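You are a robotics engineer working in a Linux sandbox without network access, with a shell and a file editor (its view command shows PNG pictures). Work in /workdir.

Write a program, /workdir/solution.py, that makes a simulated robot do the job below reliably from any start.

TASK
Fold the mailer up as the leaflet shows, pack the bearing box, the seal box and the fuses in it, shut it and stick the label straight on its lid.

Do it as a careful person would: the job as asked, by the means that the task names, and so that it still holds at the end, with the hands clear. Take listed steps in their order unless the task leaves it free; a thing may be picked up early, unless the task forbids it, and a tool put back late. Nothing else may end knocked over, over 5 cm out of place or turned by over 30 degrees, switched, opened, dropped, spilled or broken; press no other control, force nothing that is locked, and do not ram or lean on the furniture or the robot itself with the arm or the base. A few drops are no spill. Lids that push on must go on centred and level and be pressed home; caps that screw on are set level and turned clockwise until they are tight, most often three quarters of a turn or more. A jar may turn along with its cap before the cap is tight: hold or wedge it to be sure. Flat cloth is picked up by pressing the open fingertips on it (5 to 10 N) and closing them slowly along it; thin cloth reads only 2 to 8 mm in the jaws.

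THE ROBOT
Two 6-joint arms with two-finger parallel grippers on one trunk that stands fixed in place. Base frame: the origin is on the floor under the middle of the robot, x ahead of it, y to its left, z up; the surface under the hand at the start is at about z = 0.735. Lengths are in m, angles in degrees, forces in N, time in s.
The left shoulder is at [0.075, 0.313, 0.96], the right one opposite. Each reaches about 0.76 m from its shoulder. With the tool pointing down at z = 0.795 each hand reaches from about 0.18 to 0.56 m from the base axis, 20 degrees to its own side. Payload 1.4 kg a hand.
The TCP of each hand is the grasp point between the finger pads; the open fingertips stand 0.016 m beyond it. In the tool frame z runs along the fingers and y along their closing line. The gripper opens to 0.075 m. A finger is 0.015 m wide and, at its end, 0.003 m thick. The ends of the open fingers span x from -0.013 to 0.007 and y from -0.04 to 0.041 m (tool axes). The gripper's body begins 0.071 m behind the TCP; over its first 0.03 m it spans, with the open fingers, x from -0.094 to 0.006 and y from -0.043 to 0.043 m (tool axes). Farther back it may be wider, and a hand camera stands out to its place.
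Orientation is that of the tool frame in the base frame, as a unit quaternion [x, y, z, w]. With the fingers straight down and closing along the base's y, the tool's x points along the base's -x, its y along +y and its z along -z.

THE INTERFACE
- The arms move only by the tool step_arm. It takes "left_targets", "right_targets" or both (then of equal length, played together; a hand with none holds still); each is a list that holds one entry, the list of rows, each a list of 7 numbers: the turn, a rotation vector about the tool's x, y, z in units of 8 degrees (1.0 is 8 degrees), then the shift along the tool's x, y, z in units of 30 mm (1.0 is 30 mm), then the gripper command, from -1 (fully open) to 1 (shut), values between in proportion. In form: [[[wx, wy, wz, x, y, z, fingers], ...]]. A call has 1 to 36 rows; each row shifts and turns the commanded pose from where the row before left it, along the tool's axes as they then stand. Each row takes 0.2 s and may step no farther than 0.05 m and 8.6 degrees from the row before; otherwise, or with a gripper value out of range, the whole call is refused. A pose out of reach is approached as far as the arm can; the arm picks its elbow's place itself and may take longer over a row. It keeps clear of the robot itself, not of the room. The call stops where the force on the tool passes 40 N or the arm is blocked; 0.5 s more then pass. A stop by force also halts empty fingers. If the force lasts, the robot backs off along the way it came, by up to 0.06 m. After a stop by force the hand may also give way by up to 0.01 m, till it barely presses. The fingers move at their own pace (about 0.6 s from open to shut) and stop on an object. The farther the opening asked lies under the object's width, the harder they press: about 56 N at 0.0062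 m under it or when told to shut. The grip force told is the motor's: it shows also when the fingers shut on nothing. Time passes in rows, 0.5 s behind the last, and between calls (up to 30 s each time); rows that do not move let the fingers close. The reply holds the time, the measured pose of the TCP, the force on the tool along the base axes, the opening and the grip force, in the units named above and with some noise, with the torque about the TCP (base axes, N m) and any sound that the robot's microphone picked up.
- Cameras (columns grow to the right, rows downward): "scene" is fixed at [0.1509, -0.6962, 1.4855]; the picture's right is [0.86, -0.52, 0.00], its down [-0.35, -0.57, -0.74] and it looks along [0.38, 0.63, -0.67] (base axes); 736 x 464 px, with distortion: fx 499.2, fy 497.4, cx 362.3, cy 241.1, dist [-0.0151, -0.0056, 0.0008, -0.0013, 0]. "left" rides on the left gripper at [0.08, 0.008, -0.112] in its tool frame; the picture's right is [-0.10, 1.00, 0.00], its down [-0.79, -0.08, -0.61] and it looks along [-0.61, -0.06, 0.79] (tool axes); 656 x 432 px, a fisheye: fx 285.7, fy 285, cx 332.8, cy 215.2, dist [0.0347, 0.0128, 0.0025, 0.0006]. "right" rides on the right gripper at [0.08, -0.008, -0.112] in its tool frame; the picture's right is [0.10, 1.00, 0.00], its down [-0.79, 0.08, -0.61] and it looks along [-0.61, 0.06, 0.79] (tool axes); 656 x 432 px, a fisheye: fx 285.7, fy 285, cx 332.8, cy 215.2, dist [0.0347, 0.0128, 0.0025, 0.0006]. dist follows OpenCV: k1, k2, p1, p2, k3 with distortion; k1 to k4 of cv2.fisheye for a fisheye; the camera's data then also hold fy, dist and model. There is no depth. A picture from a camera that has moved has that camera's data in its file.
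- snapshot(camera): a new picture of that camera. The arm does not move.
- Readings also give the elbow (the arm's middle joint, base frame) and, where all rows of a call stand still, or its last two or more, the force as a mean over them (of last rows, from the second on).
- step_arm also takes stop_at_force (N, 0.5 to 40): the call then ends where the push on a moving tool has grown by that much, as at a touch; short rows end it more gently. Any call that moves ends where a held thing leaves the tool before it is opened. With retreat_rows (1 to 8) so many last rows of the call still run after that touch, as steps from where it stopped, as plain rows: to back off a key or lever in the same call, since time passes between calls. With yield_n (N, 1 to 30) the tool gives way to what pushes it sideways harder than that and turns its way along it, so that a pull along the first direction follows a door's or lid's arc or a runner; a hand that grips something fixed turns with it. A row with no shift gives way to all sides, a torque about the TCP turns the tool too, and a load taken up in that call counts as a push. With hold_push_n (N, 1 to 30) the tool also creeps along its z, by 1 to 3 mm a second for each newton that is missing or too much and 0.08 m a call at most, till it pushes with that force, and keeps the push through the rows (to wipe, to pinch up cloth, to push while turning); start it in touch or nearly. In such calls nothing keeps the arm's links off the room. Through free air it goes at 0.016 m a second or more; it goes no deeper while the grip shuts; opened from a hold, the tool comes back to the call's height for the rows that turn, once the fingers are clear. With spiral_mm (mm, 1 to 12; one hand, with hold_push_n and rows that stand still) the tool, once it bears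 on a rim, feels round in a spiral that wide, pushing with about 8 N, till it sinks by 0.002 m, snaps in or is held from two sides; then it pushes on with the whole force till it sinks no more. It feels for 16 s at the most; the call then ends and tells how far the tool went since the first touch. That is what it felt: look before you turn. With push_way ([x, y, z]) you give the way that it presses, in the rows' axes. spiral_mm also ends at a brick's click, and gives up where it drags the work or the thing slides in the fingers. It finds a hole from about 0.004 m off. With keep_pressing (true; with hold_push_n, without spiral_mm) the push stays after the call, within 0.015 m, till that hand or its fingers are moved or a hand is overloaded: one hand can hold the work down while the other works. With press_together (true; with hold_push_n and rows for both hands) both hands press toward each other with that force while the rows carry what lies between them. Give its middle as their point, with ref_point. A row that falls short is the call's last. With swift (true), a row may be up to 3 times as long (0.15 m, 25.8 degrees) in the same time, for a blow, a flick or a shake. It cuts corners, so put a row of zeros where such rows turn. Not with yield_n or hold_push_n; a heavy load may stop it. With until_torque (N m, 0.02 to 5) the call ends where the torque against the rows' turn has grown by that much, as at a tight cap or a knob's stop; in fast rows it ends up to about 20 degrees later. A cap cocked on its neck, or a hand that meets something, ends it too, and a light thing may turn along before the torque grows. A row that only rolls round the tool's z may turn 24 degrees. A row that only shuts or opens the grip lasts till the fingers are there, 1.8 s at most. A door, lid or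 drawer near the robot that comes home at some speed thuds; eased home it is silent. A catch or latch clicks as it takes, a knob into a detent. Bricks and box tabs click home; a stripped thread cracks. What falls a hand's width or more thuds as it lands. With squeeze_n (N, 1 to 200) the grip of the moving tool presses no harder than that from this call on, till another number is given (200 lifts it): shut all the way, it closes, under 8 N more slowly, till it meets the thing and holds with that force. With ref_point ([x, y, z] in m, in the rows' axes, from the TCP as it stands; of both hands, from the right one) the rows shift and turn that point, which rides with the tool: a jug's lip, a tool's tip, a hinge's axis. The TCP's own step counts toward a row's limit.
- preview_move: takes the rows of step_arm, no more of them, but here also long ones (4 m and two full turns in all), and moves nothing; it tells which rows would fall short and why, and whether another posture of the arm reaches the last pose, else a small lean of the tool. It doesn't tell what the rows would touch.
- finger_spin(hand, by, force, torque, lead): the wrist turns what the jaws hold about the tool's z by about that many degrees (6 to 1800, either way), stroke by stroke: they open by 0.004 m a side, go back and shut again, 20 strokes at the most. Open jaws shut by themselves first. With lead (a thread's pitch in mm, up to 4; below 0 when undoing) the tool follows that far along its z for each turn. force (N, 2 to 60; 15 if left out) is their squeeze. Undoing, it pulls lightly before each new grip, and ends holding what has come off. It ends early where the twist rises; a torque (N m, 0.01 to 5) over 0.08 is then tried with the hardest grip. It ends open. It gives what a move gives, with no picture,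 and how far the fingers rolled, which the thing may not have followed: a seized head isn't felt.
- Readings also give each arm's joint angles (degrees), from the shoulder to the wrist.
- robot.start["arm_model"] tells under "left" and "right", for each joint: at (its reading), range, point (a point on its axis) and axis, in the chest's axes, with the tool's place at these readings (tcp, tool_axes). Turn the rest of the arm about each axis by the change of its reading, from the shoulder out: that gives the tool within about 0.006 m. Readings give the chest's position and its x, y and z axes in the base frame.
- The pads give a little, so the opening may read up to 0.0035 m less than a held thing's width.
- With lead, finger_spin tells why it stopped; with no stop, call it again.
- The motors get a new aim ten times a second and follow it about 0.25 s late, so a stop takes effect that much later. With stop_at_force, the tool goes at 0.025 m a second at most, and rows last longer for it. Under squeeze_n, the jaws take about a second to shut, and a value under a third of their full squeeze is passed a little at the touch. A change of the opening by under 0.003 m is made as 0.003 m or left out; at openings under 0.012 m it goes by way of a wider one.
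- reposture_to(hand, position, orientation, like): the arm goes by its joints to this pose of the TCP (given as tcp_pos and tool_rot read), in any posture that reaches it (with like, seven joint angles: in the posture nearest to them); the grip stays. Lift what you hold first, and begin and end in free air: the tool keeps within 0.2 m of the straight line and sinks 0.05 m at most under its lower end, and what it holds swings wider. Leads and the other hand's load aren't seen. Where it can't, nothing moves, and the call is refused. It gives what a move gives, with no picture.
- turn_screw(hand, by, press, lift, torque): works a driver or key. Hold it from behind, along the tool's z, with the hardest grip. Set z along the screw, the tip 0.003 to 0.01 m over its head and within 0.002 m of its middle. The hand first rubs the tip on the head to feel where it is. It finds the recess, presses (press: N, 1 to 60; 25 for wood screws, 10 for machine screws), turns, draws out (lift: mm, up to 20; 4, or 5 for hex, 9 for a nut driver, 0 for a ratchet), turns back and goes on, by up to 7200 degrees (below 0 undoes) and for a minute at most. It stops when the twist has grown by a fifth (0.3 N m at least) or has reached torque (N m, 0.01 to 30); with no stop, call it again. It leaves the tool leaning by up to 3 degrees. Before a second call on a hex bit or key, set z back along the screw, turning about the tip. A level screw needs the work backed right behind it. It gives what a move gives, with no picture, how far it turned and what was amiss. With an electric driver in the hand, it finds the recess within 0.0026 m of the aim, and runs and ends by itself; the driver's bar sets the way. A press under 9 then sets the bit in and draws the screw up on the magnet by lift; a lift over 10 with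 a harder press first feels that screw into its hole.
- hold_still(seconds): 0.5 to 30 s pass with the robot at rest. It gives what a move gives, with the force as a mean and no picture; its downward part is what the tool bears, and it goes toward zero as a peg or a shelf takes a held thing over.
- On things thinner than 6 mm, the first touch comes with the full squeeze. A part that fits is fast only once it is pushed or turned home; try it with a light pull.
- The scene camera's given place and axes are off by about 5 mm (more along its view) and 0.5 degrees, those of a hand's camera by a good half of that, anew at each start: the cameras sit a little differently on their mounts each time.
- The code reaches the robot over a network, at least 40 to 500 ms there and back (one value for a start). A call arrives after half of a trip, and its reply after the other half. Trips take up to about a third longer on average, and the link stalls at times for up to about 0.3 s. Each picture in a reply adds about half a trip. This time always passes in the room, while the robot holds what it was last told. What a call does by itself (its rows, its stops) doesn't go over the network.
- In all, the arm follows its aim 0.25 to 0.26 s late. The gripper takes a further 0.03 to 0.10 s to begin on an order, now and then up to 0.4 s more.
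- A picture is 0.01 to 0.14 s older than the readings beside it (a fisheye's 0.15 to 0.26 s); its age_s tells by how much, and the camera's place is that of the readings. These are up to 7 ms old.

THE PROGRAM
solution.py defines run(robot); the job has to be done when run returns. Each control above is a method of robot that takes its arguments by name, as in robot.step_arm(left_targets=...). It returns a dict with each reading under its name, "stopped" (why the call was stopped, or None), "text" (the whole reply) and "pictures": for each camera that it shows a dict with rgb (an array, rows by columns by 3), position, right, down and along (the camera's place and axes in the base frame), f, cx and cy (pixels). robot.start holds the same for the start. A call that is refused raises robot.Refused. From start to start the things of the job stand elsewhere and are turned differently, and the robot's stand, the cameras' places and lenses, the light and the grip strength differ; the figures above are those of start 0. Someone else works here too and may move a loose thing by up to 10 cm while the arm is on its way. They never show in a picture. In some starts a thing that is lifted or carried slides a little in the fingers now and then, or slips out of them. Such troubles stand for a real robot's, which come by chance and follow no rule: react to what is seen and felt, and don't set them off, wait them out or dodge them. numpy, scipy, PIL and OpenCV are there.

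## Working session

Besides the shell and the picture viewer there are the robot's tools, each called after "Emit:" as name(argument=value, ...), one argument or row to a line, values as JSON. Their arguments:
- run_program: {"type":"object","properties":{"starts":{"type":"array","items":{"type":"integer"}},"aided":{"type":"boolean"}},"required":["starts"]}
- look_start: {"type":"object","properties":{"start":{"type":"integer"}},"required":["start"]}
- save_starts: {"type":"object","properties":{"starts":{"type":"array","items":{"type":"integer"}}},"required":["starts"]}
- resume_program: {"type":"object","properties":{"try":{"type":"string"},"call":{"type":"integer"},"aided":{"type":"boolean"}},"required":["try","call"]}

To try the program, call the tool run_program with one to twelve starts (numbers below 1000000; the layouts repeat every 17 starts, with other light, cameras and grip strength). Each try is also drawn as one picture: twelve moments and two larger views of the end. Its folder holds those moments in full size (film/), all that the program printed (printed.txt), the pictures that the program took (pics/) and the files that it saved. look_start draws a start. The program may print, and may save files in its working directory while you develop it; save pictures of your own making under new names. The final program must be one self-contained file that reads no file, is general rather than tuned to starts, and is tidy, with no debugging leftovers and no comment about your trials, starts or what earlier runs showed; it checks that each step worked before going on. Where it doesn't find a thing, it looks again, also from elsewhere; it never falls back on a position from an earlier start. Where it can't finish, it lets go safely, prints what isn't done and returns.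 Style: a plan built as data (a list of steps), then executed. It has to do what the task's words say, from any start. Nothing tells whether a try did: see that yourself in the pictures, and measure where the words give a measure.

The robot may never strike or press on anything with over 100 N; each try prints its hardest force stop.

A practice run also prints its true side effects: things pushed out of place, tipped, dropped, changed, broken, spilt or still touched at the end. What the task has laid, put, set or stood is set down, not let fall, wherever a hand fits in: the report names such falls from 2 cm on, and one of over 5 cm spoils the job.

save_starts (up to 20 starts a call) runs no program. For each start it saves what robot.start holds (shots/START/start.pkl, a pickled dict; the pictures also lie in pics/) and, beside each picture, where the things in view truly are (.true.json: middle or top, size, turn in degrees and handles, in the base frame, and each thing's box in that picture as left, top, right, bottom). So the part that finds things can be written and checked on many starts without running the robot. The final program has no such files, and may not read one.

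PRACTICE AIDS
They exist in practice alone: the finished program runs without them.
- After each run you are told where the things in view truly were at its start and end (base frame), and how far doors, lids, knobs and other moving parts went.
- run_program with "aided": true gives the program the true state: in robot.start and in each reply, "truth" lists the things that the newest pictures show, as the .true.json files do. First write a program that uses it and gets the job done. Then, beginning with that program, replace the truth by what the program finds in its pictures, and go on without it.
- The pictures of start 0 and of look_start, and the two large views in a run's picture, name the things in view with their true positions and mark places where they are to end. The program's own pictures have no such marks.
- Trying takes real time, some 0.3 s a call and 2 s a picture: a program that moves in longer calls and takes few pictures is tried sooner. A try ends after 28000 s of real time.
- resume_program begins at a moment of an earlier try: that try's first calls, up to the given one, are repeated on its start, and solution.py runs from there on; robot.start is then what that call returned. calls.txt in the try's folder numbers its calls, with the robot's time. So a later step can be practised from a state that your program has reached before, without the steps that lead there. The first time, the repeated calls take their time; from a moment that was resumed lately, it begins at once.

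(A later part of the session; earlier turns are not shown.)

```bash
cd /workdir && cat src/h_sight.py; ls runs/095_start214 runs/095_start214/film
```

```text
# ---------------------------------------------------------------- looking

Shot = namedtuple("Shot", "name data angles mount")
Sighting = namedtuple("Sighting", "shot place weights")
SCENE_SPREAD = np.r_[np.radians([0.5] * 3), 5, 5, 10]
CAMERA_PLACE = np.array([80, 0, -128])
ARM_UNREST = np.r_[np.radians([0.06] * 3), [0.4] * 3]


def shoot(bench, name, reply=None):
    data, hands = (reply or bench.robot.snapshot(camera=name))["pictures"][name], bench.hands
    if name not in HANDS:
        return Shot(name, data, None, given_camera(data))
    return Shot(name, data, hands.link_angles(name), inverse(hands.read_pose(name)) @ given_camera(data))


def true_camera(bench, shot):
    if shot.name not in HANDS:
        return shot.mount @ nudge(bench.scene_errors)
    arm = bench.hands.arms[shot.name]
    return arm.true_pose(shot.angles) @ shot.mount @ nudge(arm.errors[6:12])


def develop(bench, shot):
    hands = bench.hands
    balls = [arm_balls(hands.arms[hand], hands.link_angles(hand), hands.opening(hand)) for hand in HANDS]
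    return Picture(shot.data, true_camera(bench, shot), np.vstack(balls))


def sight_blank(bench, shot, picture, reach, turn):
    """Where the camera stood as seen from the flat blank, or None if the picture does not show the blank well."""
    picture.camera = true_camera(bench, shot)
    blank = search_thing([picture], replace(bench.mailer, doubts=bench.mailer.doubts * 1e-4), reach, turn, margin=14)
    fit = fit_thing([picture], blank, 40, LOOSE_CAMERA, {"platform": ROBOT_SOLIDS["platform"]})
    if fit.share < 0.62 or fit.count < 90:
        return None
    spread = 2 * np.linalg.inv(fit.certainty[-7:, -7:])[:6, :6] + np.diag(ARM_UNREST ** 2)
    return Sighting(shot, inverse(blank.frame) @ fit.cameras[0], np.linalg.cholesky(np.linalg.inv(spread)).T)


def on_table(T):
    return pose(rot_z(heading(T)), [T[0, 3], T[1, 3], TABLE])


def varied_views(bench, hand, target, count):
    """Poses in which a hand sees the target, with postures as unlike as can be, in an order that is short to drive."""
    arm, obstacles, other, views = bench.hands.arms[hand], Obstacles(bench.solids()), bench.balls(OTHER[hand]), []
    for _ in range(1500):
        R = tool(hand, *bench.chance.uniform([-70, -10, -25], [150, 50, 45]))
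        sight = bench.chance.uniform(220, 400) * unit(bench.chance.normal([-0.3, 0, 0.95], [0.08, 0.25, 0]))
        T = pose(R, target - R @ (sight + CAMERA_PLACE))
        if len(views) < 50 and obstacles.gaps(hand_balls(T, 0)).min() > 30:
            q, miss = bench.posture(hand, T, margin=8)
            if miss < 1 and obstacles.arm_gaps(arm, q, 0).min() > 30 and ball_gap(arm_balls(arm, q, 0), other) > 60:
                views.append((T, q))
    postures = np.array([bench.hands.angles[hand]] + [q for _, q in views])
    chosen, tour = set(spread_out(postures, count + 1)), [0]
    while len(tour) < len(chosen):
        tour.append(min(chosen - set(tour), key=lambda i: np.linalg.norm(postures[i] - postures[tour[-1]])))
    return [views[i - 1][0] for i in tour[1:]]


def tour_views(bench, hand, target, count):
    """Brings a hand to rest at one view after the other, leaving out any that it cannot get to."""
    for view in varied_views(bench, hand, target, count):
        with suppress(Trouble):
            bench.go(hand, Aim(view, 0))
            bench.hands.wait(0.5)
            yield view


def adjust_errors(bench, touches=()):
    """Finds the errors of the arms and cameras and the blank's place; gives how badly each sighting agrees."""
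    mean = np.r_[ERROR_MEAN, ERROR_MEAN, np.zeros(9)]
    spread = np.r_[ERROR_SPREAD, ERROR_SPREAD, SCENE_SPREAD, 20, 100, 100]
    guess, (left, right) = bench.mailer, bench.hands.arms.values()

    def misses(shares):
        left.errors, right.errors, bench.scene_errors, moved = np.split(mean + shares * spread, [18, 36, 42])
        bench.mailer = guess.changed(moved)
        return np.array([s.weights @ six_of(inverse(bench.mailer.frame @ s.place) @ true_camera(bench, s.shot))
                         for s in bench.sightings])

    def all_misses(shares):
        seen = misses(shares).ravel()
        return np.r_[seen, [2 * (arm.true_pose(q)[2, 3] - height) for arm, q, height in touches], shares]

    return np.linalg.norm(misses(least_squares(all_misses, np.zeros(len(mean)), ftol=1e-3).x), axis=1)


def picture_blank(bench):
    """Takes pictures of the flat blank with the arms in many postures."""
    views, unfound = [], bench.mailer

    def look(name):
        shot = shoot(bench, name)
        views.append((shot, develop(bench, shot)))
        if bench.mailer is unfound and (sighting := sight_blank(bench, *views[-1], 400, 180)):
            bench.mailer = Mailer(on_table(true_camera(bench, shot) @ inverse(sighting.place)))

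    rests = {hand: aim_in(TABLE_MIDDLE, tool(hand, out=15, back=5), [-60, SIDE[hand] * 330, 230], 0) for hand in HANDS}
    for hand in HANDS:
        bench.go(hand, rests[hand])
    for name in ("scene", *HANDS):
        look(name)
    for hand in HANDS:
        for _ in tour_views(bench, hand, carry(bench.mailer.frame, [50, 0, 0]), 8):
            look(hand)
        bench.go(hand, rests[hand])
    return views


def calibrate(bench):
    """Finds the flat blank and uses it as the target by which the errors of both arms are measured."""
    for _ in range(3):
        for arm in bench.hands.arms.values():
            arm.errors, bench.scene_errors = ERROR_MEAN, np.zeros(6)
        views = picture_blank(bench)
        for reach, turn in ((110, 20), (30, 5)):
            bench.sightings = list(filter(None, (sight_blank(bench, *view, reach, turn) for view in views)))
            while bench.sightings and (misses := adjust_errors(bench)).max() > 6:
                del bench.sightings[misses.argmax()]
        if all(sum(s.shot.name == hand for s in bench.sightings) >= 7 for hand in HANDS):
            for shot, picture in views:
                picture.camera = true_camera(bench, shot)
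            bench.pictures = [picture for _, picture in views]
            return
    raise Trouble("the pictures do not agree on where the blank lies")


def take_pictures(bench, *names):
    bench.pictures = [develop(bench, shoot(bench, name)) for name in names]
    return bench.pictures


def pictures_from_elsewhere(bench, hands, target):
    pictures = []
    for hand in hands:
        for _ in tour_views(bench, hand, target + [0, SIDE[hand] * 100 * (len(hands) - 1), 0], 4 // len(hands)):
            pictures += take_pictures(bench, hand)
        stand_by(bench, hand)
    return pictures + take_pictures(bench, "scene")


def nearer_hand(bench, thing):
    return "left" if thing.frame[1, 3] > bench.mailer.frame[1, 3] else "right"


def spot_piece(pictures, guess, reach, turn, others=None):
    """Searches again round the first find, because the outline that shows depends on where the piece stands."""
    margin = np.clip(min(guess.size[1], 120) / 10, 6, 12)
    for reach in (reach, 4 * margin):
        guess = search_thing(pictures, guess, reach, turn, margin)
    return fit_thing(pictures, guess, margin, others=others)


def find_piece(bench, guess, reach, turn, least=0.7):
    """Looks for a piece in the newest pictures and, failing that, from other places."""
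    pictures = bench.pictures
    for hands in (None, HANDS, ["left"], ["right"]):
        if hands:
            aside = [0, sum(SIDE[hand] for hand in hands) * reach / 2, 0]
            pictures = pictures_from_elsewhere(bench, hands, guess.frame[:3, 3] + aside)
        fit = spot_piece(pictures, guess, reach, turn)
        if fit.share > least and fit.count > 35:
            bench.pieces[guess.name] = fit.thing
            return fit.thing
    raise Trouble(f"the {guess.name} cannot be found")


def find_label(bench):
    """The label's frame points from its free end to the feeder."""
    feeder = find_piece(bench, Piece(TABLE_MIDDLE, "feeder"), 560, 45, least=0.3)
    label = find_piece(bench, Piece(feeder.frame @ shift(0, 0, feeder.size[2]), "label"), 60, 90)
    if carry(inverse(label.frame), feeder.frame[:3, 3])[0] < 0:
        bench.pieces["label"] = label.placed(label.frame @ pose(rot_z(180)))
    bench.label_lean = label_lean(bench)


def find_table_edge(pictures):
    def is_table(picture):
        return (picture.green > -0.04) & (picture.light > -0.6) & (brown(picture) < 0.3)

    grid = level_grid(TABLE_MIDDLE, 70, 5)[:70]
    seen = sum(picture.sample(picture.clear * (brown(picture) < 0.6), grid) for picture in pictures).sum(1)
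    green = sum(picture.sample(picture.clear * is_table(picture), grid) for picture in pictures).sum(1)
    return grid[np.cumsum(green / (seen + 1) - 0.5).argmin(), 0, 0] + 3


def survey(bench):
    """Finds all the other things on the table."""
    pictures = bench.pictures
    items = [find_piece(bench, Piece(TABLE_MIDDLE @ shift(0, 0, 9), name), 560, 90) for name in ITEMS]
    find_piece(bench, Piece(on_table(items[1].frame), "board"), 130, 90, least=0.5)
    find_label(bench)
    find_piece(bench, Leaflet(TABLE_MIDDLE @ shift(320, 0, 0), "leaflet"), 260, 35, least=0.5)
    bench.table_edge, bench.unseen = find_table_edge(pictures), {}


def best_fold(pictures, mailer, crease):
    """The angle of a crease at which the edges of its panel show best."""
    paints = [mailer.paint(picture) for picture in pictures]

    def support(angle):
        total = -0.02 * abs(angle - mailer.folds[crease])
        for picture, paint in zip(pictures, paints):
            edges = visible_edges(mailer.folded({crease: angle}), picture.camera[:3, 3],
                                  [name for name in PANELS if hangs_on(name, crease)])
            if len(edges.points):
                offsets, _, in_view = edge_offsets(picture, paint, picture.camera, edges, 3.5)
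                total += in_view @ (np.isfinite(offsets) - np.where(edges.outline, 0.5, 0.4))
        return total

    return max(np.arange(-40.0 if "front ear" in crease else -20.0, 93 if crease == "lid" else 125, 4), key=support)


def see_mailer(pictures, mailer, creases):
    mailer = fit_thing(pictures, mailer).thing
    for crease in creases:
        mailer = mailer.folded({crease: best_fold(pictures, mailer, crease)}).doubting([crease], 4)
    return fit_thing(pictures, mailer, 12)


def stand_by(bench, hand):
    """Takes a hand to its side of the mailer, from where it sees the whole of it."""
    x, y = bench.mailer.frame[:2, 3]
    aim = Aim(pose(tool(hand, out=22, back=10), [np.clip(x - 25, 330, 380), y + SIDE[hand] * 265, TABLE + 175]), 0)
    for choice in (aim, aim.moved([20, 60 * SIDE[hand], 30])):
        with suppress(Trouble):
            if max(apart(choice.pose, bench.hands.aims[hand].pose)) > 20:
                bench.go(hand, choice)
            return


def inspect(bench, creases=(), mishaps=(), hands=HANDS):
    """Stands back and finds the mailer. The creases may be at any angle; mishaps are other folds that it may have."""
    for hand in sorted(hands, key=lambda hand: -bench.hands.aims[hand].pose[2, 3]):
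        stand_by(bench, hand)
    pictures = take_pictures(bench, "scene", *HANDS)
    guesses = [bench.mailer.folded({name: folds[name] for name in folds.keys() - bench.fixed})
               for folds in ({}, *mishaps)]
    for attempt in range(3):
        fits = [see_mailer(pictures, guess, creases) for guess in guesses]
        if max(fit.share for fit in fits) < 0.8:
            fits += [see_mailer(pictures, search_thing(pictures, guess, 160, 45), creases) for guess in guesses]
        fit = max(fits, key=lambda fit: fit.share)
        if fit.share < 0.75:
            fit = max(fit, see_mailer(pictures, fit.thing, bench.loose(CREASES)), key=lambda fit: fit.share)
        if fit.share > 0.7 - 0.1 * attempt and fit.count > 100:
            bench.mailer = fit.thing
            return
        pictures = pictures_from_elsewhere(bench, hands, bench.mailer.frame[:3, 3])
    raise Trouble("the mailer cannot be made out")


def arrive(bench, hand, aim):
    """Takes a hand close to the mailer and makes sure from there that the mailer is still in its place."""
    bench.go(hand, aim)
    bench.glance(hand)


def hiding(bench, name):
    """The solids that may hide a piece."""
    return {other: solid for other, solid in bench.solids(name).items() if other in (*PANELS, *ITEMS)}


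def see_closely(bench, hand, piece):
    guess = replace(piece, doubts=np.array([4.0, 5, 5]))
    fit = fit_thing(take_pictures(bench, hand), guess, 9, others=hiding(bench, piece.name))
    if fit.count < bench.least_share * fit.expected - 2:
        raise Trouble(f"a close look does not show the {piece.name} in place")
    return fit.thing


def support_under(bench, frame):
    """The frame, set on whatever lies under it."""
    solids = bench.solids()
    under = Obstacles({name: solids[name] for name in ("table", "board", "base")})
    return shift(0, 0, 100 - under.hits(frame[:3, 3] + 100 * UP, -UP[None])[1][0]) @ frame


def find_item(bench, name):
    """Finds an item wherever it is and on whichever face it lies."""
    guess = bench.all_pieces().get(name, Piece(TABLE_MIDDLE @ shift(0, 150, 0), name))
    length, width, height = KINDS[name].size
    sizes = {(length, width, height), (length, height, width), (width, height, length)}
    pictures, others = take_pictures(bench, "scene", *HANDS), hiding(bench, name)
    for hands, least in ((None, 0.65), ([nearer_hand(bench, guess)], 0.6), (HANDS, 0.45)):
        if hands:
            pictures = pictures_from_elsewhere(bench, hands, guess.frame[:3, 3])
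        for reach in (24, 480):
            frame = support_under(bench, search_thing(pictures, guess, reach, 90, 6).frame)
            fits = [spot_piece(pictures, Piece(frame, name, size), 18, 90, others) for size in sizes]
            fit = max(fits, key=lambda fit: fit.share)
            if fit.share > least and fit.count > 20:
                bench.note(fit.thing)
                return fit.thing
    raise Trouble(f"the {name} cannot be found")
runs/095_start214:
calls.txt
film
film.png
log.txt
pics
printed.txt
rec.pkl
solution.py

runs/095_start214/film:
00_0s.png
01_32s.png
02_73s.png
03_154s.png
04_218s.png
05_301s.png
06_381s.png
07_469s.png
08_579s.png
09_675s.png
10_734s.png
11_783s.png
```

View /workdir/runs/095_start214/film.png

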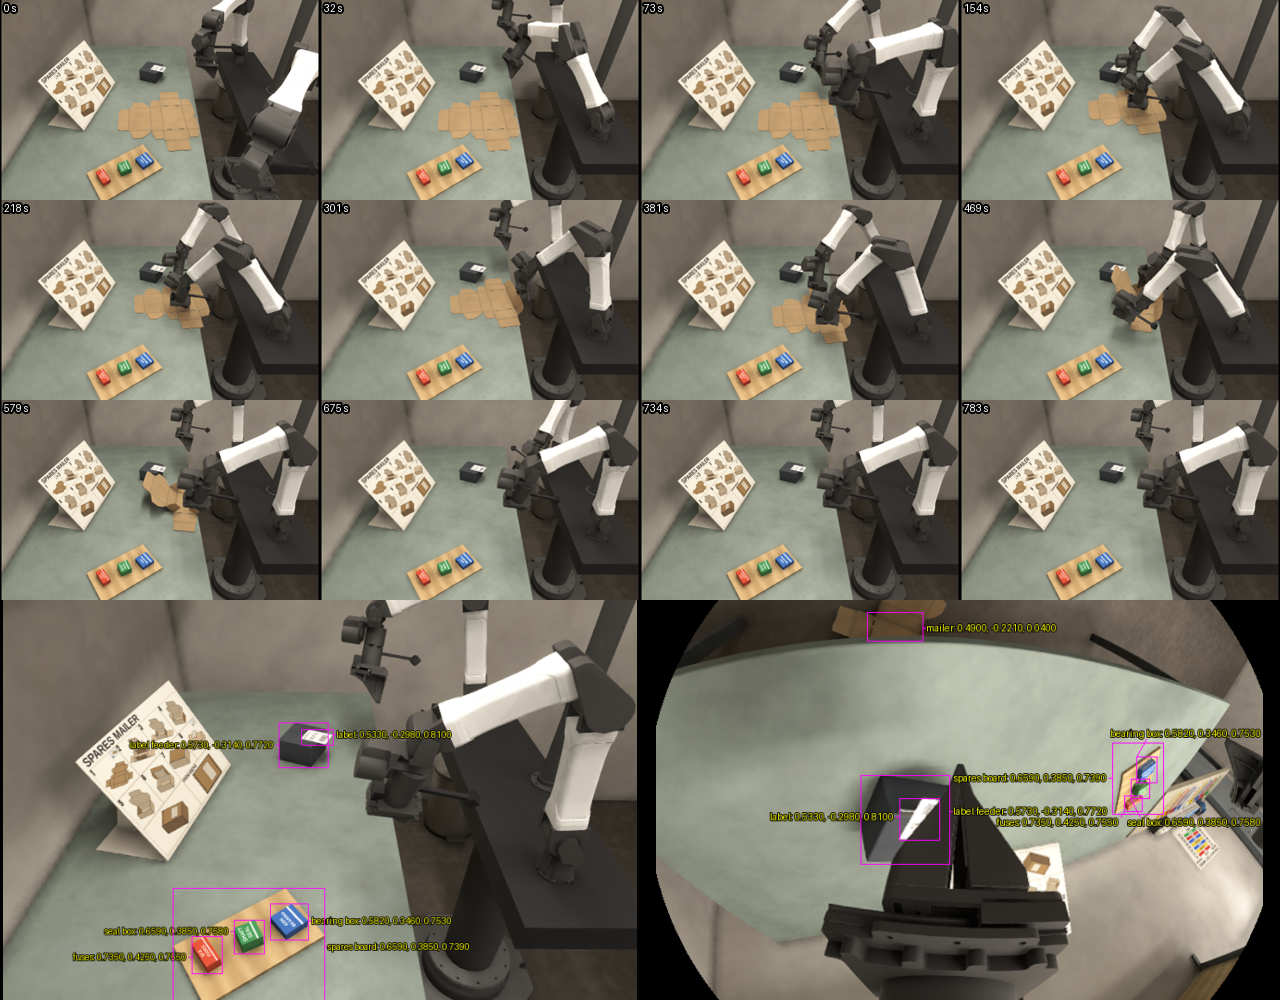

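```bash
cd /workdir && sed -n 330,520p src/i_card.py; cat lg tf; ./lg 095_start214 1 | cut -c1-260 | head -50
```

```text
    lift_off(bench, OTHER[hand])


def lift_front_wall(bench):
    pinch_up(bench, "right", "front wall", along=-55, width=58.2, lean={"yaw": 90}, press=22, squeeze=14)


def lift_right_back_ear(bench):
    pinch_up(bench, "right", "right back ear", along=82, width=52.75, lean={"back": 8}, press=17, squeeze=7)


def sweep_front_wall(bench):
    """Folds the wall far over with a pad, since it springs back, and pushes harder where the wall lags."""
    hand, hinge, width, rest = "right", Hinge(bench, "front wall", -45), 58.2, bench.mailer.folds["front wall"]

    def at(angle, push, radius=width):
        R = tool(hand, 90, np.interp(angle, [30, 90], [15, 30]), np.interp(angle, [40, 100], [12, 0]))
        pad = np.sign(R[:, 1] @ hinge.outward)
        depth = np.interp(angle, [35, 60, 115, 150], [min(rest, 17), 17, 17, 10])
        slope = np.degrees(np.arctan2(pad * R[:, 1] @ hinge.outward, -pad * R[2, 1]))
        force = push * hinge.frame(max(angle, slope - 12))[:3, 2]
        aim = hinge.aim(R, angle, radius, CARD / 2, 40, pad=pad).pushing(force)
        return aim.moved(tip_drop(R) * UP - depth * hinge.frame(max(angle, slope))[:3, 0])

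    def lag(angle):
        return (at(angle, 1).point - bench.hands.state(hand).point) @ at(angle, 1).force

    hold_down(bench, "left", [12, 40, CARD], 20, out=25, back=-5)
    angle, push = (rest + 3, 6) if rest < 45 else (rest - 12, 1)
    arrive(bench, hand, at(angle, 0, width + 8).drawn_back(32))
    bench.lead(hand, at(angle, 0, width + 8), at(angle, 0, width + 1))
    while angle < 135:
        goal = min(angle + np.clip(16 - 1.5 * lag(angle), 3, 16), 135)
        braced(bench, hand, [at(a, push) for a in (angle, *arc(angle, goal, 5))])
        angle, push = goal, np.clip(push + lag(goal) / 9, 1, 12)
    for push in range(7, 26, 2):
        braced(bench, hand, [at(min(128 + 1.5 * push, 151), push)] * 2, share=0.3)
        if push > 13 and lag(150) < 0:
            break
    bench.hands.wait(5)
    braced(bench, hand, [at(140, 4), at(120, 2), at(100, 0), at(80, 0), at(75, 0).moved(40 * UP)], 8)
    bench.expect({"front wall": 89, "left front ear": -20, "right front ear": -20})
    lift_off(bench, "left")


def push_ear_round(bench, hand, ear, back):
    """Pushes an ear over with the shut fingers."""
    hinge, begin, top, rest = Hinge(bench, ear, 83 if "back" in ear else -83), bench.mailer.folds[ear], 156, 82

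    def at(angle, share, radius=38):
        R = tool(hand, out=np.interp(angle, [30, 130], [35, 15]), back=back)
        aim = hinge.aim(R, angle, radius, CARD, push=1.7 * np.clip(share, 0, 1))
        return aim.moved(max(0, TABLE + CARD + tip_drop(R) - aim.pose[2, 3]) * UP)

    arrive(bench, hand, at(begin - 15, 0, 64).drawn_back(25))
    bench.lead(hand, at(begin - 15, 0, 64), at(begin - 15, 0),
               *[at(a, (a - begin) / 25) for a in (begin, *arc(begin, top, 11), top)])
    bench.lead(hand, *[at(a, (a - rest) / (top - rest)) for a in arc(top, rest - 22, 14)],
               at(rest - 22, 0).drawn_back(40), pace=7)
    bench.expect({ear: rest})


def fold_right_back_ear(bench):
    hold_down(bench, "left", [15, 70, CARD], 12, out=25)
    push_ear_round(bench, "right", "right back ear", 0)
    lift_off(bench, "left")


def raise_back_wall(bench, top, lean, moment=0, press=3, ear=90):
    """Raises the back wall by its right ear and holds it. Gives the way by which to lower it again."""
    grip = grip_on("right", "right back ear", [34, 89.85, 30], back=lean + 90 - top)
    begin = bench.mailer.folds["back wall"]

    def at(angle, share, press=0):
        folds = {"back wall": angle, "right back ear": np.interp(angle, [0.6 * top, top], [90, ear])}
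        aim = grip.on(bench.mailer.folded(folds))
        u, _, z = carry(inverse(bench.mailer.frame), aim.point) - crease_line("back wall")[0]
        return aim.pushing(bench.mailer.frame[:3, :3] @ [-z, 0, u] * share * moment / (u * u + z * z) - press * UP)

    take_hold(bench, grip, folds={"right back ear": 90})
    rising = [at(a, np.clip((a - begin) / 5, 0, 1), 2) for a in arc(begin, top, 3.9)]
    bench.lead("right", *rising, at(top, 1, press), pace=4)
    bench.expect({"back wall": top, "right back ear": ear})
    return [at(top, 1), at(0.75 * top - 2, 0.5), at(0.5 * top - 2, 0)]


def lower_back_wall(bench, way):
    bench.lead("right", *way)
    bench.expect({"back wall": 0.45 * bench.mailer.folds["back wall"], "right back ear": 84})
    let_go(bench, "right")


def fold_back_wall(bench):
    """The left ear is folded with the wall half up. The base is held down whenever the lid's weight could topple it."""
    if bench.mailer.folds["left back ear"] < 68:
        hold_down(bench, "left", [5, 65, CARD], 16, out=25, back=10)
        way = raise_back_wall(bench, 58, 52, moment=115, press=4)
        lift_off(bench, "left")
        push_ear_round(bench, "left", "left back ear", 30)
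        hold_down(bench, "left", [-8, 120, CARD], 10, look=False, out=25, back=15)
        lower_back_wall(bench, way)
    way = raise_back_wall(bench, 88, 54)
    bench.hands.wait(4)
    lower_back_wall(bench, way)
    lift_off(bench, "left")


def front_ear_grip(hand):
    return grip_on(hand, hand + " front ear", [-26.5, 89.85, 31.5])


def fold_front_ear(bench, hand):
    """The wrist cannot turn square to the straight ear, so the ear is bent a little as the jaws close."""
    grip, least, top = front_ear_grip(hand), 32, 157

    def at(angle, wall=89):
        place, turn = (grip.on(bench.mailer.folded({grip.panel: a, "front wall": wall})).pose
                       for a in (angle, max(angle, least)))
        return Aim(pose(turn[:3, :3], place[:3, 3]), 0)

    hold_down(bench, OTHER[hand], [-8, -SIDE[hand] * 120, CARD], 13, out=25, back=15)
    begin, wall = bench.mailer.folds[grip.panel], max(bench.mailer.folds["front wall"], 83)
    arrive(bench, hand, at(begin, wall).opened(50).drawn_back(45))
    close_on_card(bench, hand, at(begin, wall).opened(50), at(max(begin, least)).opened(30))
    bench.lead(hand, *map(at, arc(max(begin, least), top)), pace=7)
    bench.lead(hand, *map(at, arc(top, 88)), pace=7)
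    bench.expect({grip.panel: 81, "front wall": 86})
    let_go(bench, hand, 20)
    if hand == "left":
        # If this ear stood out, the first side wall would lift it and jam on it.
        push_ear_round(bench, hand, grip.panel, 0)
    lift_off(bench, OTHER[hand])


def crease_side(bench, hand):
    """Tips the mailer onto its side panel, which bends the outer crease and no other."""
    grip = front_ear_grip(hand)
    take_hold(bench, grip, folds={grip.panel: 90, "front wall": 89})
    edge, held = bench.mailer.frame @ shift(0, SIDE[hand] * 93.3, 0), bench.hands.aims[hand].pose

    def tipped(angle):
        turn = shift(0, 0, min(angle / 5, 2)) @ pose(rot_x(-SIDE[hand] * angle))
        return Aim(edge @ turn @ inverse(edge) @ held, 0, -UP * min(angle / 20, 1))

    bench.lead(hand, *map(tipped, arc(0, 42, 4.9)))
    bench.lead(hand, *map(tipped, arc(42, 0, 4.9)))
    bench.expect({hand + " outer wall": 16, grip.panel: 81, "front wall": 85})
    let_go(bench, hand, 20)


def beside_wall(bench, hand, v, z, out, opening=0, outward=0, up=0, pad=-1, wall=90):
    """An aim of the inner pad at a side wall, told as if that wall stood upright."""
    side = SIDE[hand]
    foot = shift(0, side * 93.3, 0)
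    frame = bench.mailer.frame @ foot @ pose(rot_x(side * (wall - 90))) @ inverse(foot)
    force = [-0.25 * up, side * outward, up]
    return aim_in(frame, tool(hand, out=out, back=27), [-18, side * v, z], opening, force, side * pad)


def is_rolled(bench, side):
    return bench.mailer.folds[side + " wall top"] > 20


def bear_on_wall_top(bench, hand, touching, pressing, seconds):
    """The first wall top passes the back wall only if the hand that holds that wall lets it lean out meanwhile."""
    holder = slack = bench.hands.aims[OTHER[hand]]
    if hand == "left" and holder.force.any():
        crease = bench.mailer.frame @ shift(*crease_line("back wall")[0])
        slack = Aim(crease @ pose(rot_y(3.5)) @ inverse(crease) @ holder.pose, 0, holder.force * [1, 1, 0.7])
    bench.hands.move(4, **{hand: [touching, pressing, pressing, pressing], OTHER[hand]: [slack]})
    bench.hands.wait(seconds)
    bench.lead(OTHER[hand], holder)


def roll_side(bench, hand):
    """Lifts the side panel and rolls it over the ears. Astride its top, the jaws break its outer crease first."""
    at = partial(beside_wall, bench, hand)
    if not is_rolled(bench, hand):
        arrive(bench, hand, at(228, 45, 35))
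        bench.lead(hand, at(228, 30, 35), at(222, 10, 35))
        braced(bench, hand, [at(204, 10, 35), at(190, 44, 35, 0, -0.5, 1), at(160, 74, 35, 0, -1, 1),
                             at(126, 86, 30, 0, -1.5, 0.5)], 6)
        braced(bench, hand, [at(96, 85, 28, 0, -3), at(88, 84, 28, 0, -5), at(80, 80, 24, 20, -3.5, -3)])
        if abs(carry(inverse(bench.mailer.frame), bench.hands.state(hand).point)[1]) > 95:
            raise Trouble("the side wall jams on the ears")
        braced(bench, hand, [at(74, 73, 25, 50, -2, -4), at(74, 72, 40, 44, -1.5, -2)])
    else:
        wall = bench.mailer.folds[hand + " outer wall"]
        arrive(bench, hand, at(106, 90, 12, 54, pad=1, wall=wall))
        bench.lead(hand, at(102, 46, 12, 54, pad=1, wall=wall))
        braced(bench, hand, [at(95, 46, 12, 54, pad=1, wall=wall), at(95, 48, 30, 50, -1, pad=1, wall=72),
#!/bin/bash
# lg run [step]: summary of a run's log, or the full log of a step
f=$(ls -d /workdir/runs/$1* | head -1)/log.txt
if [ -z "$2" ]; then echo "== $(basename $(dirname $f))"; grep -v '^    \|^-' $f | tr '\n' ' ' | tr -s ' ' | cut -c1-${W:-3000}; echo; else sed -n "/^-$2\$/,/^#/p" $f | cut -c3-${W:-200}; fi
#!/usr/bin/env python3
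# tf run first last names...: true folds (short names) or m (mailer pose) by call
import sys,glob,pickle
R=pickle.load(open(sorted(glob.glob(f'/workdir/runs/{sys.argv[1]}*/rec.pkl'))[0],'rb')); last=None
for c,T in R['calls']:
    if int(sys.argv[2])<=c<=int(sys.argv[3]):
        d={''.join(w[0] for w in t['name'].split()[1:]):'%.0f'%t['now'] for t in T if 'now' in t}
        d.update({t['name'][:2].upper():'%.0f,%.0f,%.0f,y%.0f,t%.0f'%(*[1000*x for x in t['centre']],t['yaw']+90,t['tilt']) for t in T if t['name'] in('mailer','label','fuses','seal box','bearing box')})
        o='/'.join(d.get(n,'-') for n in sys.argv[4:])
        if o!=last and o.strip('-/'): print(f'[{c}]{o}',end=' '); last=o
print()

  [96] l2,60,27 d2,0,-2 F0,0,-0 w0.0 go
  [98] r-4,-61,28 d-4,-1,-0 F0,0,0 w0.0 go
  [100] l35,105,4 d-2,-1,0 F2,3,-6 w0.0 r5,-12,5 d1,-2,2 F0,3,-6 w0.0 slide_mailer M19,39,-9
  [101] l35,106,4 d-1,0,0 F2,3,-6 w0.0 r4,-8,5 d0,2,1 F0,3,-5 w0.0 slide_mailer M19,40,-9
  [102] l35,106,4 d-1,0,0 F2,3,-6 w0.0 r4,-8,5 d0,2,1 F0,2,-5 w0.0 slide_mailer M19,40,-9
  [103] l-1,60,31 d-1,0,-3 F0,0,-0 w0.0 r-1,-60,36 d-1,0,3 F0,0,-1 w0.0 slide_mailer M1,-7,7
  [104] l-26,264,173 d-1,-1,-2 F0,0,1 w0.0 go M1,-7,7
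  [105] r-25,-265,176 d0,0,1 F0,0,-1 w0.0 go M1,-7,7
  [109] l11,40,23 d-1,0,-0 F0,1,1 w0.0 go
  [112] l14,40,4 d2,0,1 F0,0,-20 w0.0 hold_down
  [113] r-124,-54,41 d1,0,4 F1,1,-6 w40.0 go
  [115] r-114,-46,7 d-3,-1,2 F1,0,-3 w40.0 sweep_front_wall
  [116] r-109,-46,20 d-2,-1,3 F5,1,-3 w40.3 l11,40,4 d0,0,0 F-3,0,-20 w0.0 sweep_front_wall fw=26(15)
  [117] r-103,-46,29 d-5,-1,1 F5,1,-2 w40.3 l11,40,4 d0,0,0 F-3,0,-20 w0.0 sweep_front_wall fw=36(15)
  [118] r-97,-49,33 d-6,-4,-0 F5,1,0 w40.3 l12,40,4 d1,0,0 F-3,0,-20 w0.0 sweep_front_wall M3,-1,2 fw=41(15)
  [119] r-95,-49,36 d-9,-4,0 F6,1,-2 w40.3 l11,41,3 d0,1,-1 F-3,0,-19 w0.0 sweep_front_wall M3,-1,2 fw=45(15)
  [120] r-92,-49,38 d-9,-4,1 F6,1,-2 w40.3 l11,41,3 d0,1,-1 F-4,0,-19 w0.0 sweep_front_wall M3,-1,2 fw=48(15)
  [121] r-91,-49,40 d-10,-4,1 F6,1,-1 w40.3 l11,41,3 d-1,1,-1 F-4,0,-19 w0.0 sweep_front_wall M3,-1,2 fw=50(15)
  [122] r-88,-48,42 d-11,-3,2 F6,1,-1 w40.3 l11,41,3 d-1,1,-1 F-5,0,-19 w0.0 sweep_front_wall M3,-1,2 fw=53(15)
  [123] r-83,-48,46 d-8,-3,4 F6,2,-3 w40.3 l11,41,3 d-1,1,-1 F-5,0,-19 w0.0 sweep_front_wall M3,-1,2 fw=60(15)
  [124] r-73,-48,50 d-4,-3,7 F6,2,-5 w40.3 l11,41,3 d-1,1,-1 F-6,0,-20 w0.0 sweep_front_wall M3,-1,2 fw=72(15)
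  [125] r-47,-46,52 d10,-1,7 F4,1,-2 w40.3 l11,41,3 d-1,1,-1 F-6,0,-19 w0.0 sweep_front_wall M3,-1,2 fw=99(15)
  [126] r-32,-46,48 d14,-1,4 F5,1,-2 w40.3 l11,41,3 d-1,1,-1 F-5,0,-19 w0.0 sweep_front_wall M3,-1,2 fw=117(15)
  [127] r22,-48,54 d57,-3,12 F3,1,-5 w40.0 l11,40,3 d-1,1,-1 F-4,0,-19 w0.0 sweep_front_wall M3,-1,2 fw=66(15)
  [128] r0,-51,38 d25,-6,1 F0,0,-1 w40.0 l13,39,4 d1,-1,1 F-2,0,-19 w0.0 sweep_front_wall M3,-1,2 fw=65(15)
  [129] r8,-51,36 d32,-6,-0 F1,0,-1 w40.0 l13,39,4 d1,-1,1 F-1,0,-19 w0.0 sweep_front_wall M3,-1,2 fw=65(15)
  [130] r18,-54,33 d39,-9,-2 F1,1,-3 w40.0 l13,39,4 d1,-1,0 F-2,0,-19 w0.0 sweep_front_wall M3,-1,2 fw=65(15)
  [131] r25,-57,29 d44,-12,-4 F1,1,-3 w40.0 l13,39,4 d1,-1,1 F-2,0,-19 w0.0 sweep_front_wall M3,-1,2 fw=65(15)
  [132] r29,-60,23 d46,-15,-8 F1,0,-3 w40.0 l13,39,4 d1,-1,-0 F-2,0,-19 w0.0 sweep_front_wall M3,-1,2 fw=65(15)
  [133] r34,-62,18 d49,-17,-11 F1,1,-3 w40.0 l11,40,3 d0,0,-1 F-2,1,-18 w0.0 sweep_front_wall M3,-1,2 fw=65(15)
  [135] r-73,-46,85 d-1,-1,2 F0,1,-2 w40.0 l13,38,4 d2,-2,1 F0,0,-19 w0.0 sweep_front_wall M3,-1,2 fw=65(15)
  [136] l10,39,41 d-1,-1,-3 F0,0,0 w0.0 lift_off M3,-1,2 rfe=-1(-20) fw=65(89) lfe=-1(-20)
  [137] r-59,-260,176 d-1,0,1 F0,0,-1 w15.8 go M3,-1,2 fw=65(89) lfe=-1(-20)
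  [138] l8,266,173 d0,0,-2 F0,1,1 w0.0 go M3,-1,2 rfe=-1(-20) lfe=-1(-20)
insp[141] M5,1,1 rfe=-1(92)
[141] @389,-74,9 fw=65 lfe=-1 rfe=-1 
```

```bash
cd /workdir && ./lg 095_start214 7 | cut -c1-260 | head -30; ./tf 095_start214 280 300 MA fw bw row rfe; ./lg 095_start214 6 | tail -8
```

```text
  [289] r-30,-92,86 d-2,-2,2 F0,0,-0 w40.0 go
  [291] r-28,-92,35 d-1,-2,3 F0,0,-1 w2.2 close_on_card fw=65(89)
  [292] r-27,-119,27 d0,-7,-1 F0,3,-3 w2.2 crease_side M-104,0,58 t4 rfe=21(90) fw=46(89)
  [293] r-31,-93,37 d-4,-3,5 F0,0,-2 w2.2 crease_side M-102,3,56 t23 rfe=32(90)
>[294] !thud, thud
  [294] r-28,-91,86 d-1,-1,4 F0,0,-2 w20.2 let_go M134,-147,167 t42
  [295] r13,-268,179 d0,-2,4 F0,1,-3 w0.0 go M134,-147,167 t42
  [299] l-68,154,53 d-2,-2,-4 F-1,2,2 w0.0 go M134,-147,167 t42
  [303] l-75,165,89 d-3,-2,-4 F-2,1,4 w0.0 go M134,-147,167 t42
  [306] l-65,257,171 d-2,-2,-4 F0,2,4 w0.0 go M134,-147,167 t42
  [307] r3,-65,155 d-1,-2,3 F0,0,-1 w0.0 go M134,-147,167 t42
  [310] r-2,-74,118 d-1,1,5 F4,1,-4 w0.0 go M134,-147,167 t42
  [313] r12,-267,178 d-1,-1,3 F0,1,-3 w0.0 go
  [315] l28,74,171 d-1,0,-4 F0,1,3 w0.0 go
  [318] l-78,93,217 d-1,-3,-3 F-1,1,1 w0.0 go
  [321] l-65,257,170 d-2,-2,-5 F0,2,3 w0.0 go
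  [322] r-19,-142,142 d0,-1,4 F4,2,-5 w0.0 go
  [326] r-88,-129,221 d-2,1,8 F5,4,-6 w0.0 go
  [329] r11,-268,178 d-2,-2,3 F0,1,-3 w0.0 go M134,-147,167 t42
  [331] l-114,107,125 d0,-2,-1 F-1,1,3 w0.0 go M134,-147,167 t42
  [334] l-29,103,117 d-1,-1,-3 F-1,0,0 w0.0 go M134,-147,167 t42
  [337] l-66,257,168 d-3,-1,-7 F0,2,4 w0.0 go M134,-147,167 t42
  [338] r-3,-87,118 d-2,-1,5 F5,5,-6 w0.0 go M134,-147,167 t42
  [342] r-5,-130,141 d-2,-2,3 F11,8,-10 w0.0 go M134,-147,167 t42
  [345] r11,-268,178 d-2,-2,3 F0,1,-3 w0.0 go
insp[346]
STOPPED the mailer cannot be made out
[280]379,-56,737,y-8,t0/87/-/0/157 [281]379,-57,737,y-8,t0/88/-/0/89 [282]379,-57,737,y-8,t0/65/-/0/81 [283]379,-57,736,y-8,t0/65/-/0/81 [284]379,-57,736,y-8,t0/65/40/-/- [285]379,-57,736,y-8,t0/-/-/0/81 [289]379,-57,736,y-8,t0/65/40/0/81 [291]378,-58,736,y-8,t0/65/40/1/90 [292]276,-41,733,y50,t4/46/40/1/21 [293]279,-38,719,y48,t23/88/40/1/32 [294]490,-221,40,y159,t42/-/-/-/- 
  [279] r-44,-120,34 d-3,-5,2 F0,1,-2 w2.2 close_on_card rfe=33(1)
  [280] r-46,-58,32 d0,5,-0 F0,-1,-1 w2.2 fold_front_ear rfe=157(1) fw=87(57)
  [281] r-23,-94,34 d4,-3,2 F-1,1,-1 w2.2 fold_front_ear rfe=89(1) fw=88(57)
  [282] r-30,-93,85 d-2,-2,3 F0,0,0 w20.2 let_go fw=65(86)
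  [283] l-12,118,40 d-3,-2,-4 F0,2,2 w0.0 lift_off fw=65(86)
  [284] r7,-270,179 d-2,-4,4 F0,1,-3 w0.0 go fw=65(86)
  [285] l-59,259,173 d0,-1,-2 F0,1,2 w0.0 go
[288] @384,-56,-8 rfe=81 
```

```bash
cd /workdir && for r in runs/0[89]*; do e=$(grep -o 'edge [0-9]*' $r/log.txt 2>/dev/null | head -1); p=$(grep -o '^#[678]\[[0-9]*\] @[-0-9,]*' $r/log.txt 2>/dev/null | tr '\n' ' '); [ -n "$e" ] && echo "$(basename $r) $e $p"; done | awk '$3>255' | tail -40
```

```text
082_start10 edge 333 
082_start5 edge 278 #6[262] @361,-66,-0 #7[272] @357,-64,1 #8[282] @353,-66,-0 
084_start10 edge 333 #6[297] @386,-65,-1 #7[307] @380,-65,2 #8[326] @386,-62,-1 
085_start10 edge 333 #6[302] @390,-66,-1 #7[312] @381,-64,4 #8[331] @386,-63,-2 
085_start11 edge 273 #6[224] @362,-82,-1 #7[234] @358,-81,1 #8[244] @353,-83,-1 
085_start6 edge 278 #6[210] @351,-94,-3 #7[220] @346,-95,-1 #8[240] @365,-65,-2 
095_start209 edge 278 #6[256] @362,-68,1 #7[266] @357,-67,3 #8[276] @352,-67,1 
095_start210 edge 278 #6[244] @359,-94,-2 #7[254] @354,-93,-1 #8[264] @352,-93,-1 
095_start214 edge 328 #6[288] @384,-56,-8 
095_start215 edge 273 #6[257] @364,-89,3 #7[267] @362,-87,3 #8[277] @358,-89,2 
```

```bash
cd /workdir && cat dev/looks.py; ls runs/095_start214/pics | grep -E '^(139|140|141)'; cat dev/mont.py; grep -n "rec\b\|REC\|pickle" dev/harness.py 2>/dev/null | head -20; ls dev
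```

```text
# offline replay of recorded looks
exec(open('/workdir/dev/env.py').read())
def short(n): return ''.join(w[0] for w in n.split())
def rec(run):
    d=sorted(glob.glob(f'/workdir/runs/{run}*'),key=len)[0]; R=pickle.load(open(d+'/rec.pkl','rb')); fs=sorted(glob.glob(d+'/pics/*.png'),key=lambda f:int(f.split('/')[-1].split('_')[0]))
    fs=[f for f in fs if not f.split('/')[-1].startswith('000')][-len(R['pics']):]
    for p,f in zip(R['pics'],fs): p['file']=f; assert p['name'] in f,(p['name'],f)
    return R
def pics_of(R,l):
    P=[p for p in R['pics'] if l['call']<p['call']<=l['end']]; D=[loadpic(p['file']) for p in P]
    return D,[Picture(d,p['camera'],np.float64(p['balls'])) for d,p in zip(D,P)]
def mailer_of(l): return Mailer(**l['mailer'][1])
def true_mailer(l):
    m=mailer_of(l); t=l['truth']
    if 'mailer' in t: m=m.placed(pose(rot_z(t['mailer']['yaw']+90),[*1000*np.array(t['mailer']['centre'][:2]),TABLE]))
    return m.folded({k[7:]:v['now'] for k,v in t.items() if k[7:] in CREASES})
def sheet(D,P,things,crop=1.1,w=500):
    return np.hstack([cv2.resize(draw(d,p,things,crop=crop),(w,int(w*.645)),interpolation=cv2.INTER_AREA) for d,p in zip(D,P)])
if __name__=='__main__' and len(sys.argv)>2:
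    R=rec(sys.argv[1]); rows=[]
    for c in sys.argv[2:]:
        l=[l for l in R['looks'] if l['end']==int(c)][0]; D,P=pics_of(R,l); r=sheet(D[:3],P[:3],[true_mailer(l)]); rows.append(np.pad(r,((0,0),(0,1500-r.shape[1]),(0,0))))
    cv2.imwrite('/workdir/tmp/m.png',np.vstack(rows))
def bench_at(run,S):
    b=Bench(Fake(int(sorted(glob.glob(f'/workdir/runs/{run}*'))[0].split('start')[-1])%17)); mk=lambda p:globals()[p[0]](**p[1])
    for h in HANDS: b.hands.arms[h].errors=S['errors'][h]; b.hands.aims[h]=Aim(*S['aims'][h])
    for k,v in S['hands'].items(): setattr(b.hands,k,dict(v))
    b.mailer=mk(S['mailer']); b.pieces={n:mk(p) for n,p in S['pieces'].items()}; vars(b).update(S["rest"],unseen={},contents={n:mk(p) for n,p in S.get("contents",{}).items()}); return b
def look_at(R,c): return [l for l in R['looks'] if l['end']==c][0]
import sys,cv2,numpy as np,glob
def mont(files,cols,w,out='/workdir/tmp/m.png'):
    ims=[]
    for f in files:
        im=cv2.imread(f) if isinstance(f,str) else f
        im=cv2.resize(im,(w,int(w*0.645)),interpolation=cv2.INTER_AREA if w<im.shape[1] else cv2.INTER_CUBIC)
        im=(255*(im/255.)**0.75).astype(np.uint8)
        if isinstance(f,str): cv2.putText(im,f.split('/')[-1][:-4],(3,14),0,0.5,(0,255,255),1)
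        ims.append(im)
    while len(ims)%cols: ims.append(np.zeros_like(ims[0]))
    cv2.imwrite(out,np.vstack([np.hstack(ims[i:i+cols]) for i in range(0,len(ims),cols)]))
if __name__=='__main__':
    mont(sys.argv[3:],int(sys.argv[1]),int(sys.argv[2]))
4:import pickle, time, traceback, builtins, base64
6:LOG=open('log.txt','w'); REC=dict(states={},pics=[],looks=[],calls=[])
17:        REC['calls'].append((s.calls,r.get('truth',[])))
51:        if before: REC['looks'].append(dict(before,name=name,args=[x for x in a[1:] if isinstance(x,(str,dict,list))],end=B.robot.calls,truth=B.robot.fresh(B.robot.calls-before['call']-1)))
79:    wrap('develop',lambda p,b,shot:REC['pics'].append(dict(call=b.robot.calls,name=shot.name,camera=p.camera,angles=shot.angles,mount=shot.mount,balls=np.float32(np.vstack([arm_balls(b.hands.arms[h],b.hands.link_angles(h),b.hands.opening(h)) for h in HANDS])))))
102:        if 'STATE' in globals(): restore(b,pickle.loads(base64.b64decode(STATE)))
108:            REC['states'][k]=state_of(b); print(f'-{k}'); globals().update(NOW=k,DROPS=0)
114:    REC['states']['end']=state_of(b); pickle.dump(REC,open('rec.pkl','wb')); builtins.print('reached',k,'cpu %.0f'%time.process_time())
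cal.py
cal1.py
cal2.py
cal3.py
chk.py
dry.py
e1.py
e10.py
e11.py
e12.py
e13.py
e14.py
e15.py
e16.py
e17.py
e18.py
e19.py
e2.py
e20.py
e3.py
e30.py
e31.py
e4.py
e5.py
e6.py
e7.py
e8.py
e9.py
env.py
fit0.py
fit1.py
harness.py
jumps.py
kp.py
lab.py
lab2.py
lib0.py
looks.py
maps.py
mont.py
ov.py
prim.py
roll.py
sub.py
surv.py
t.py
top.py
top2.py
track.py
util.py
walls.py
yaw.py
zoom.py
```

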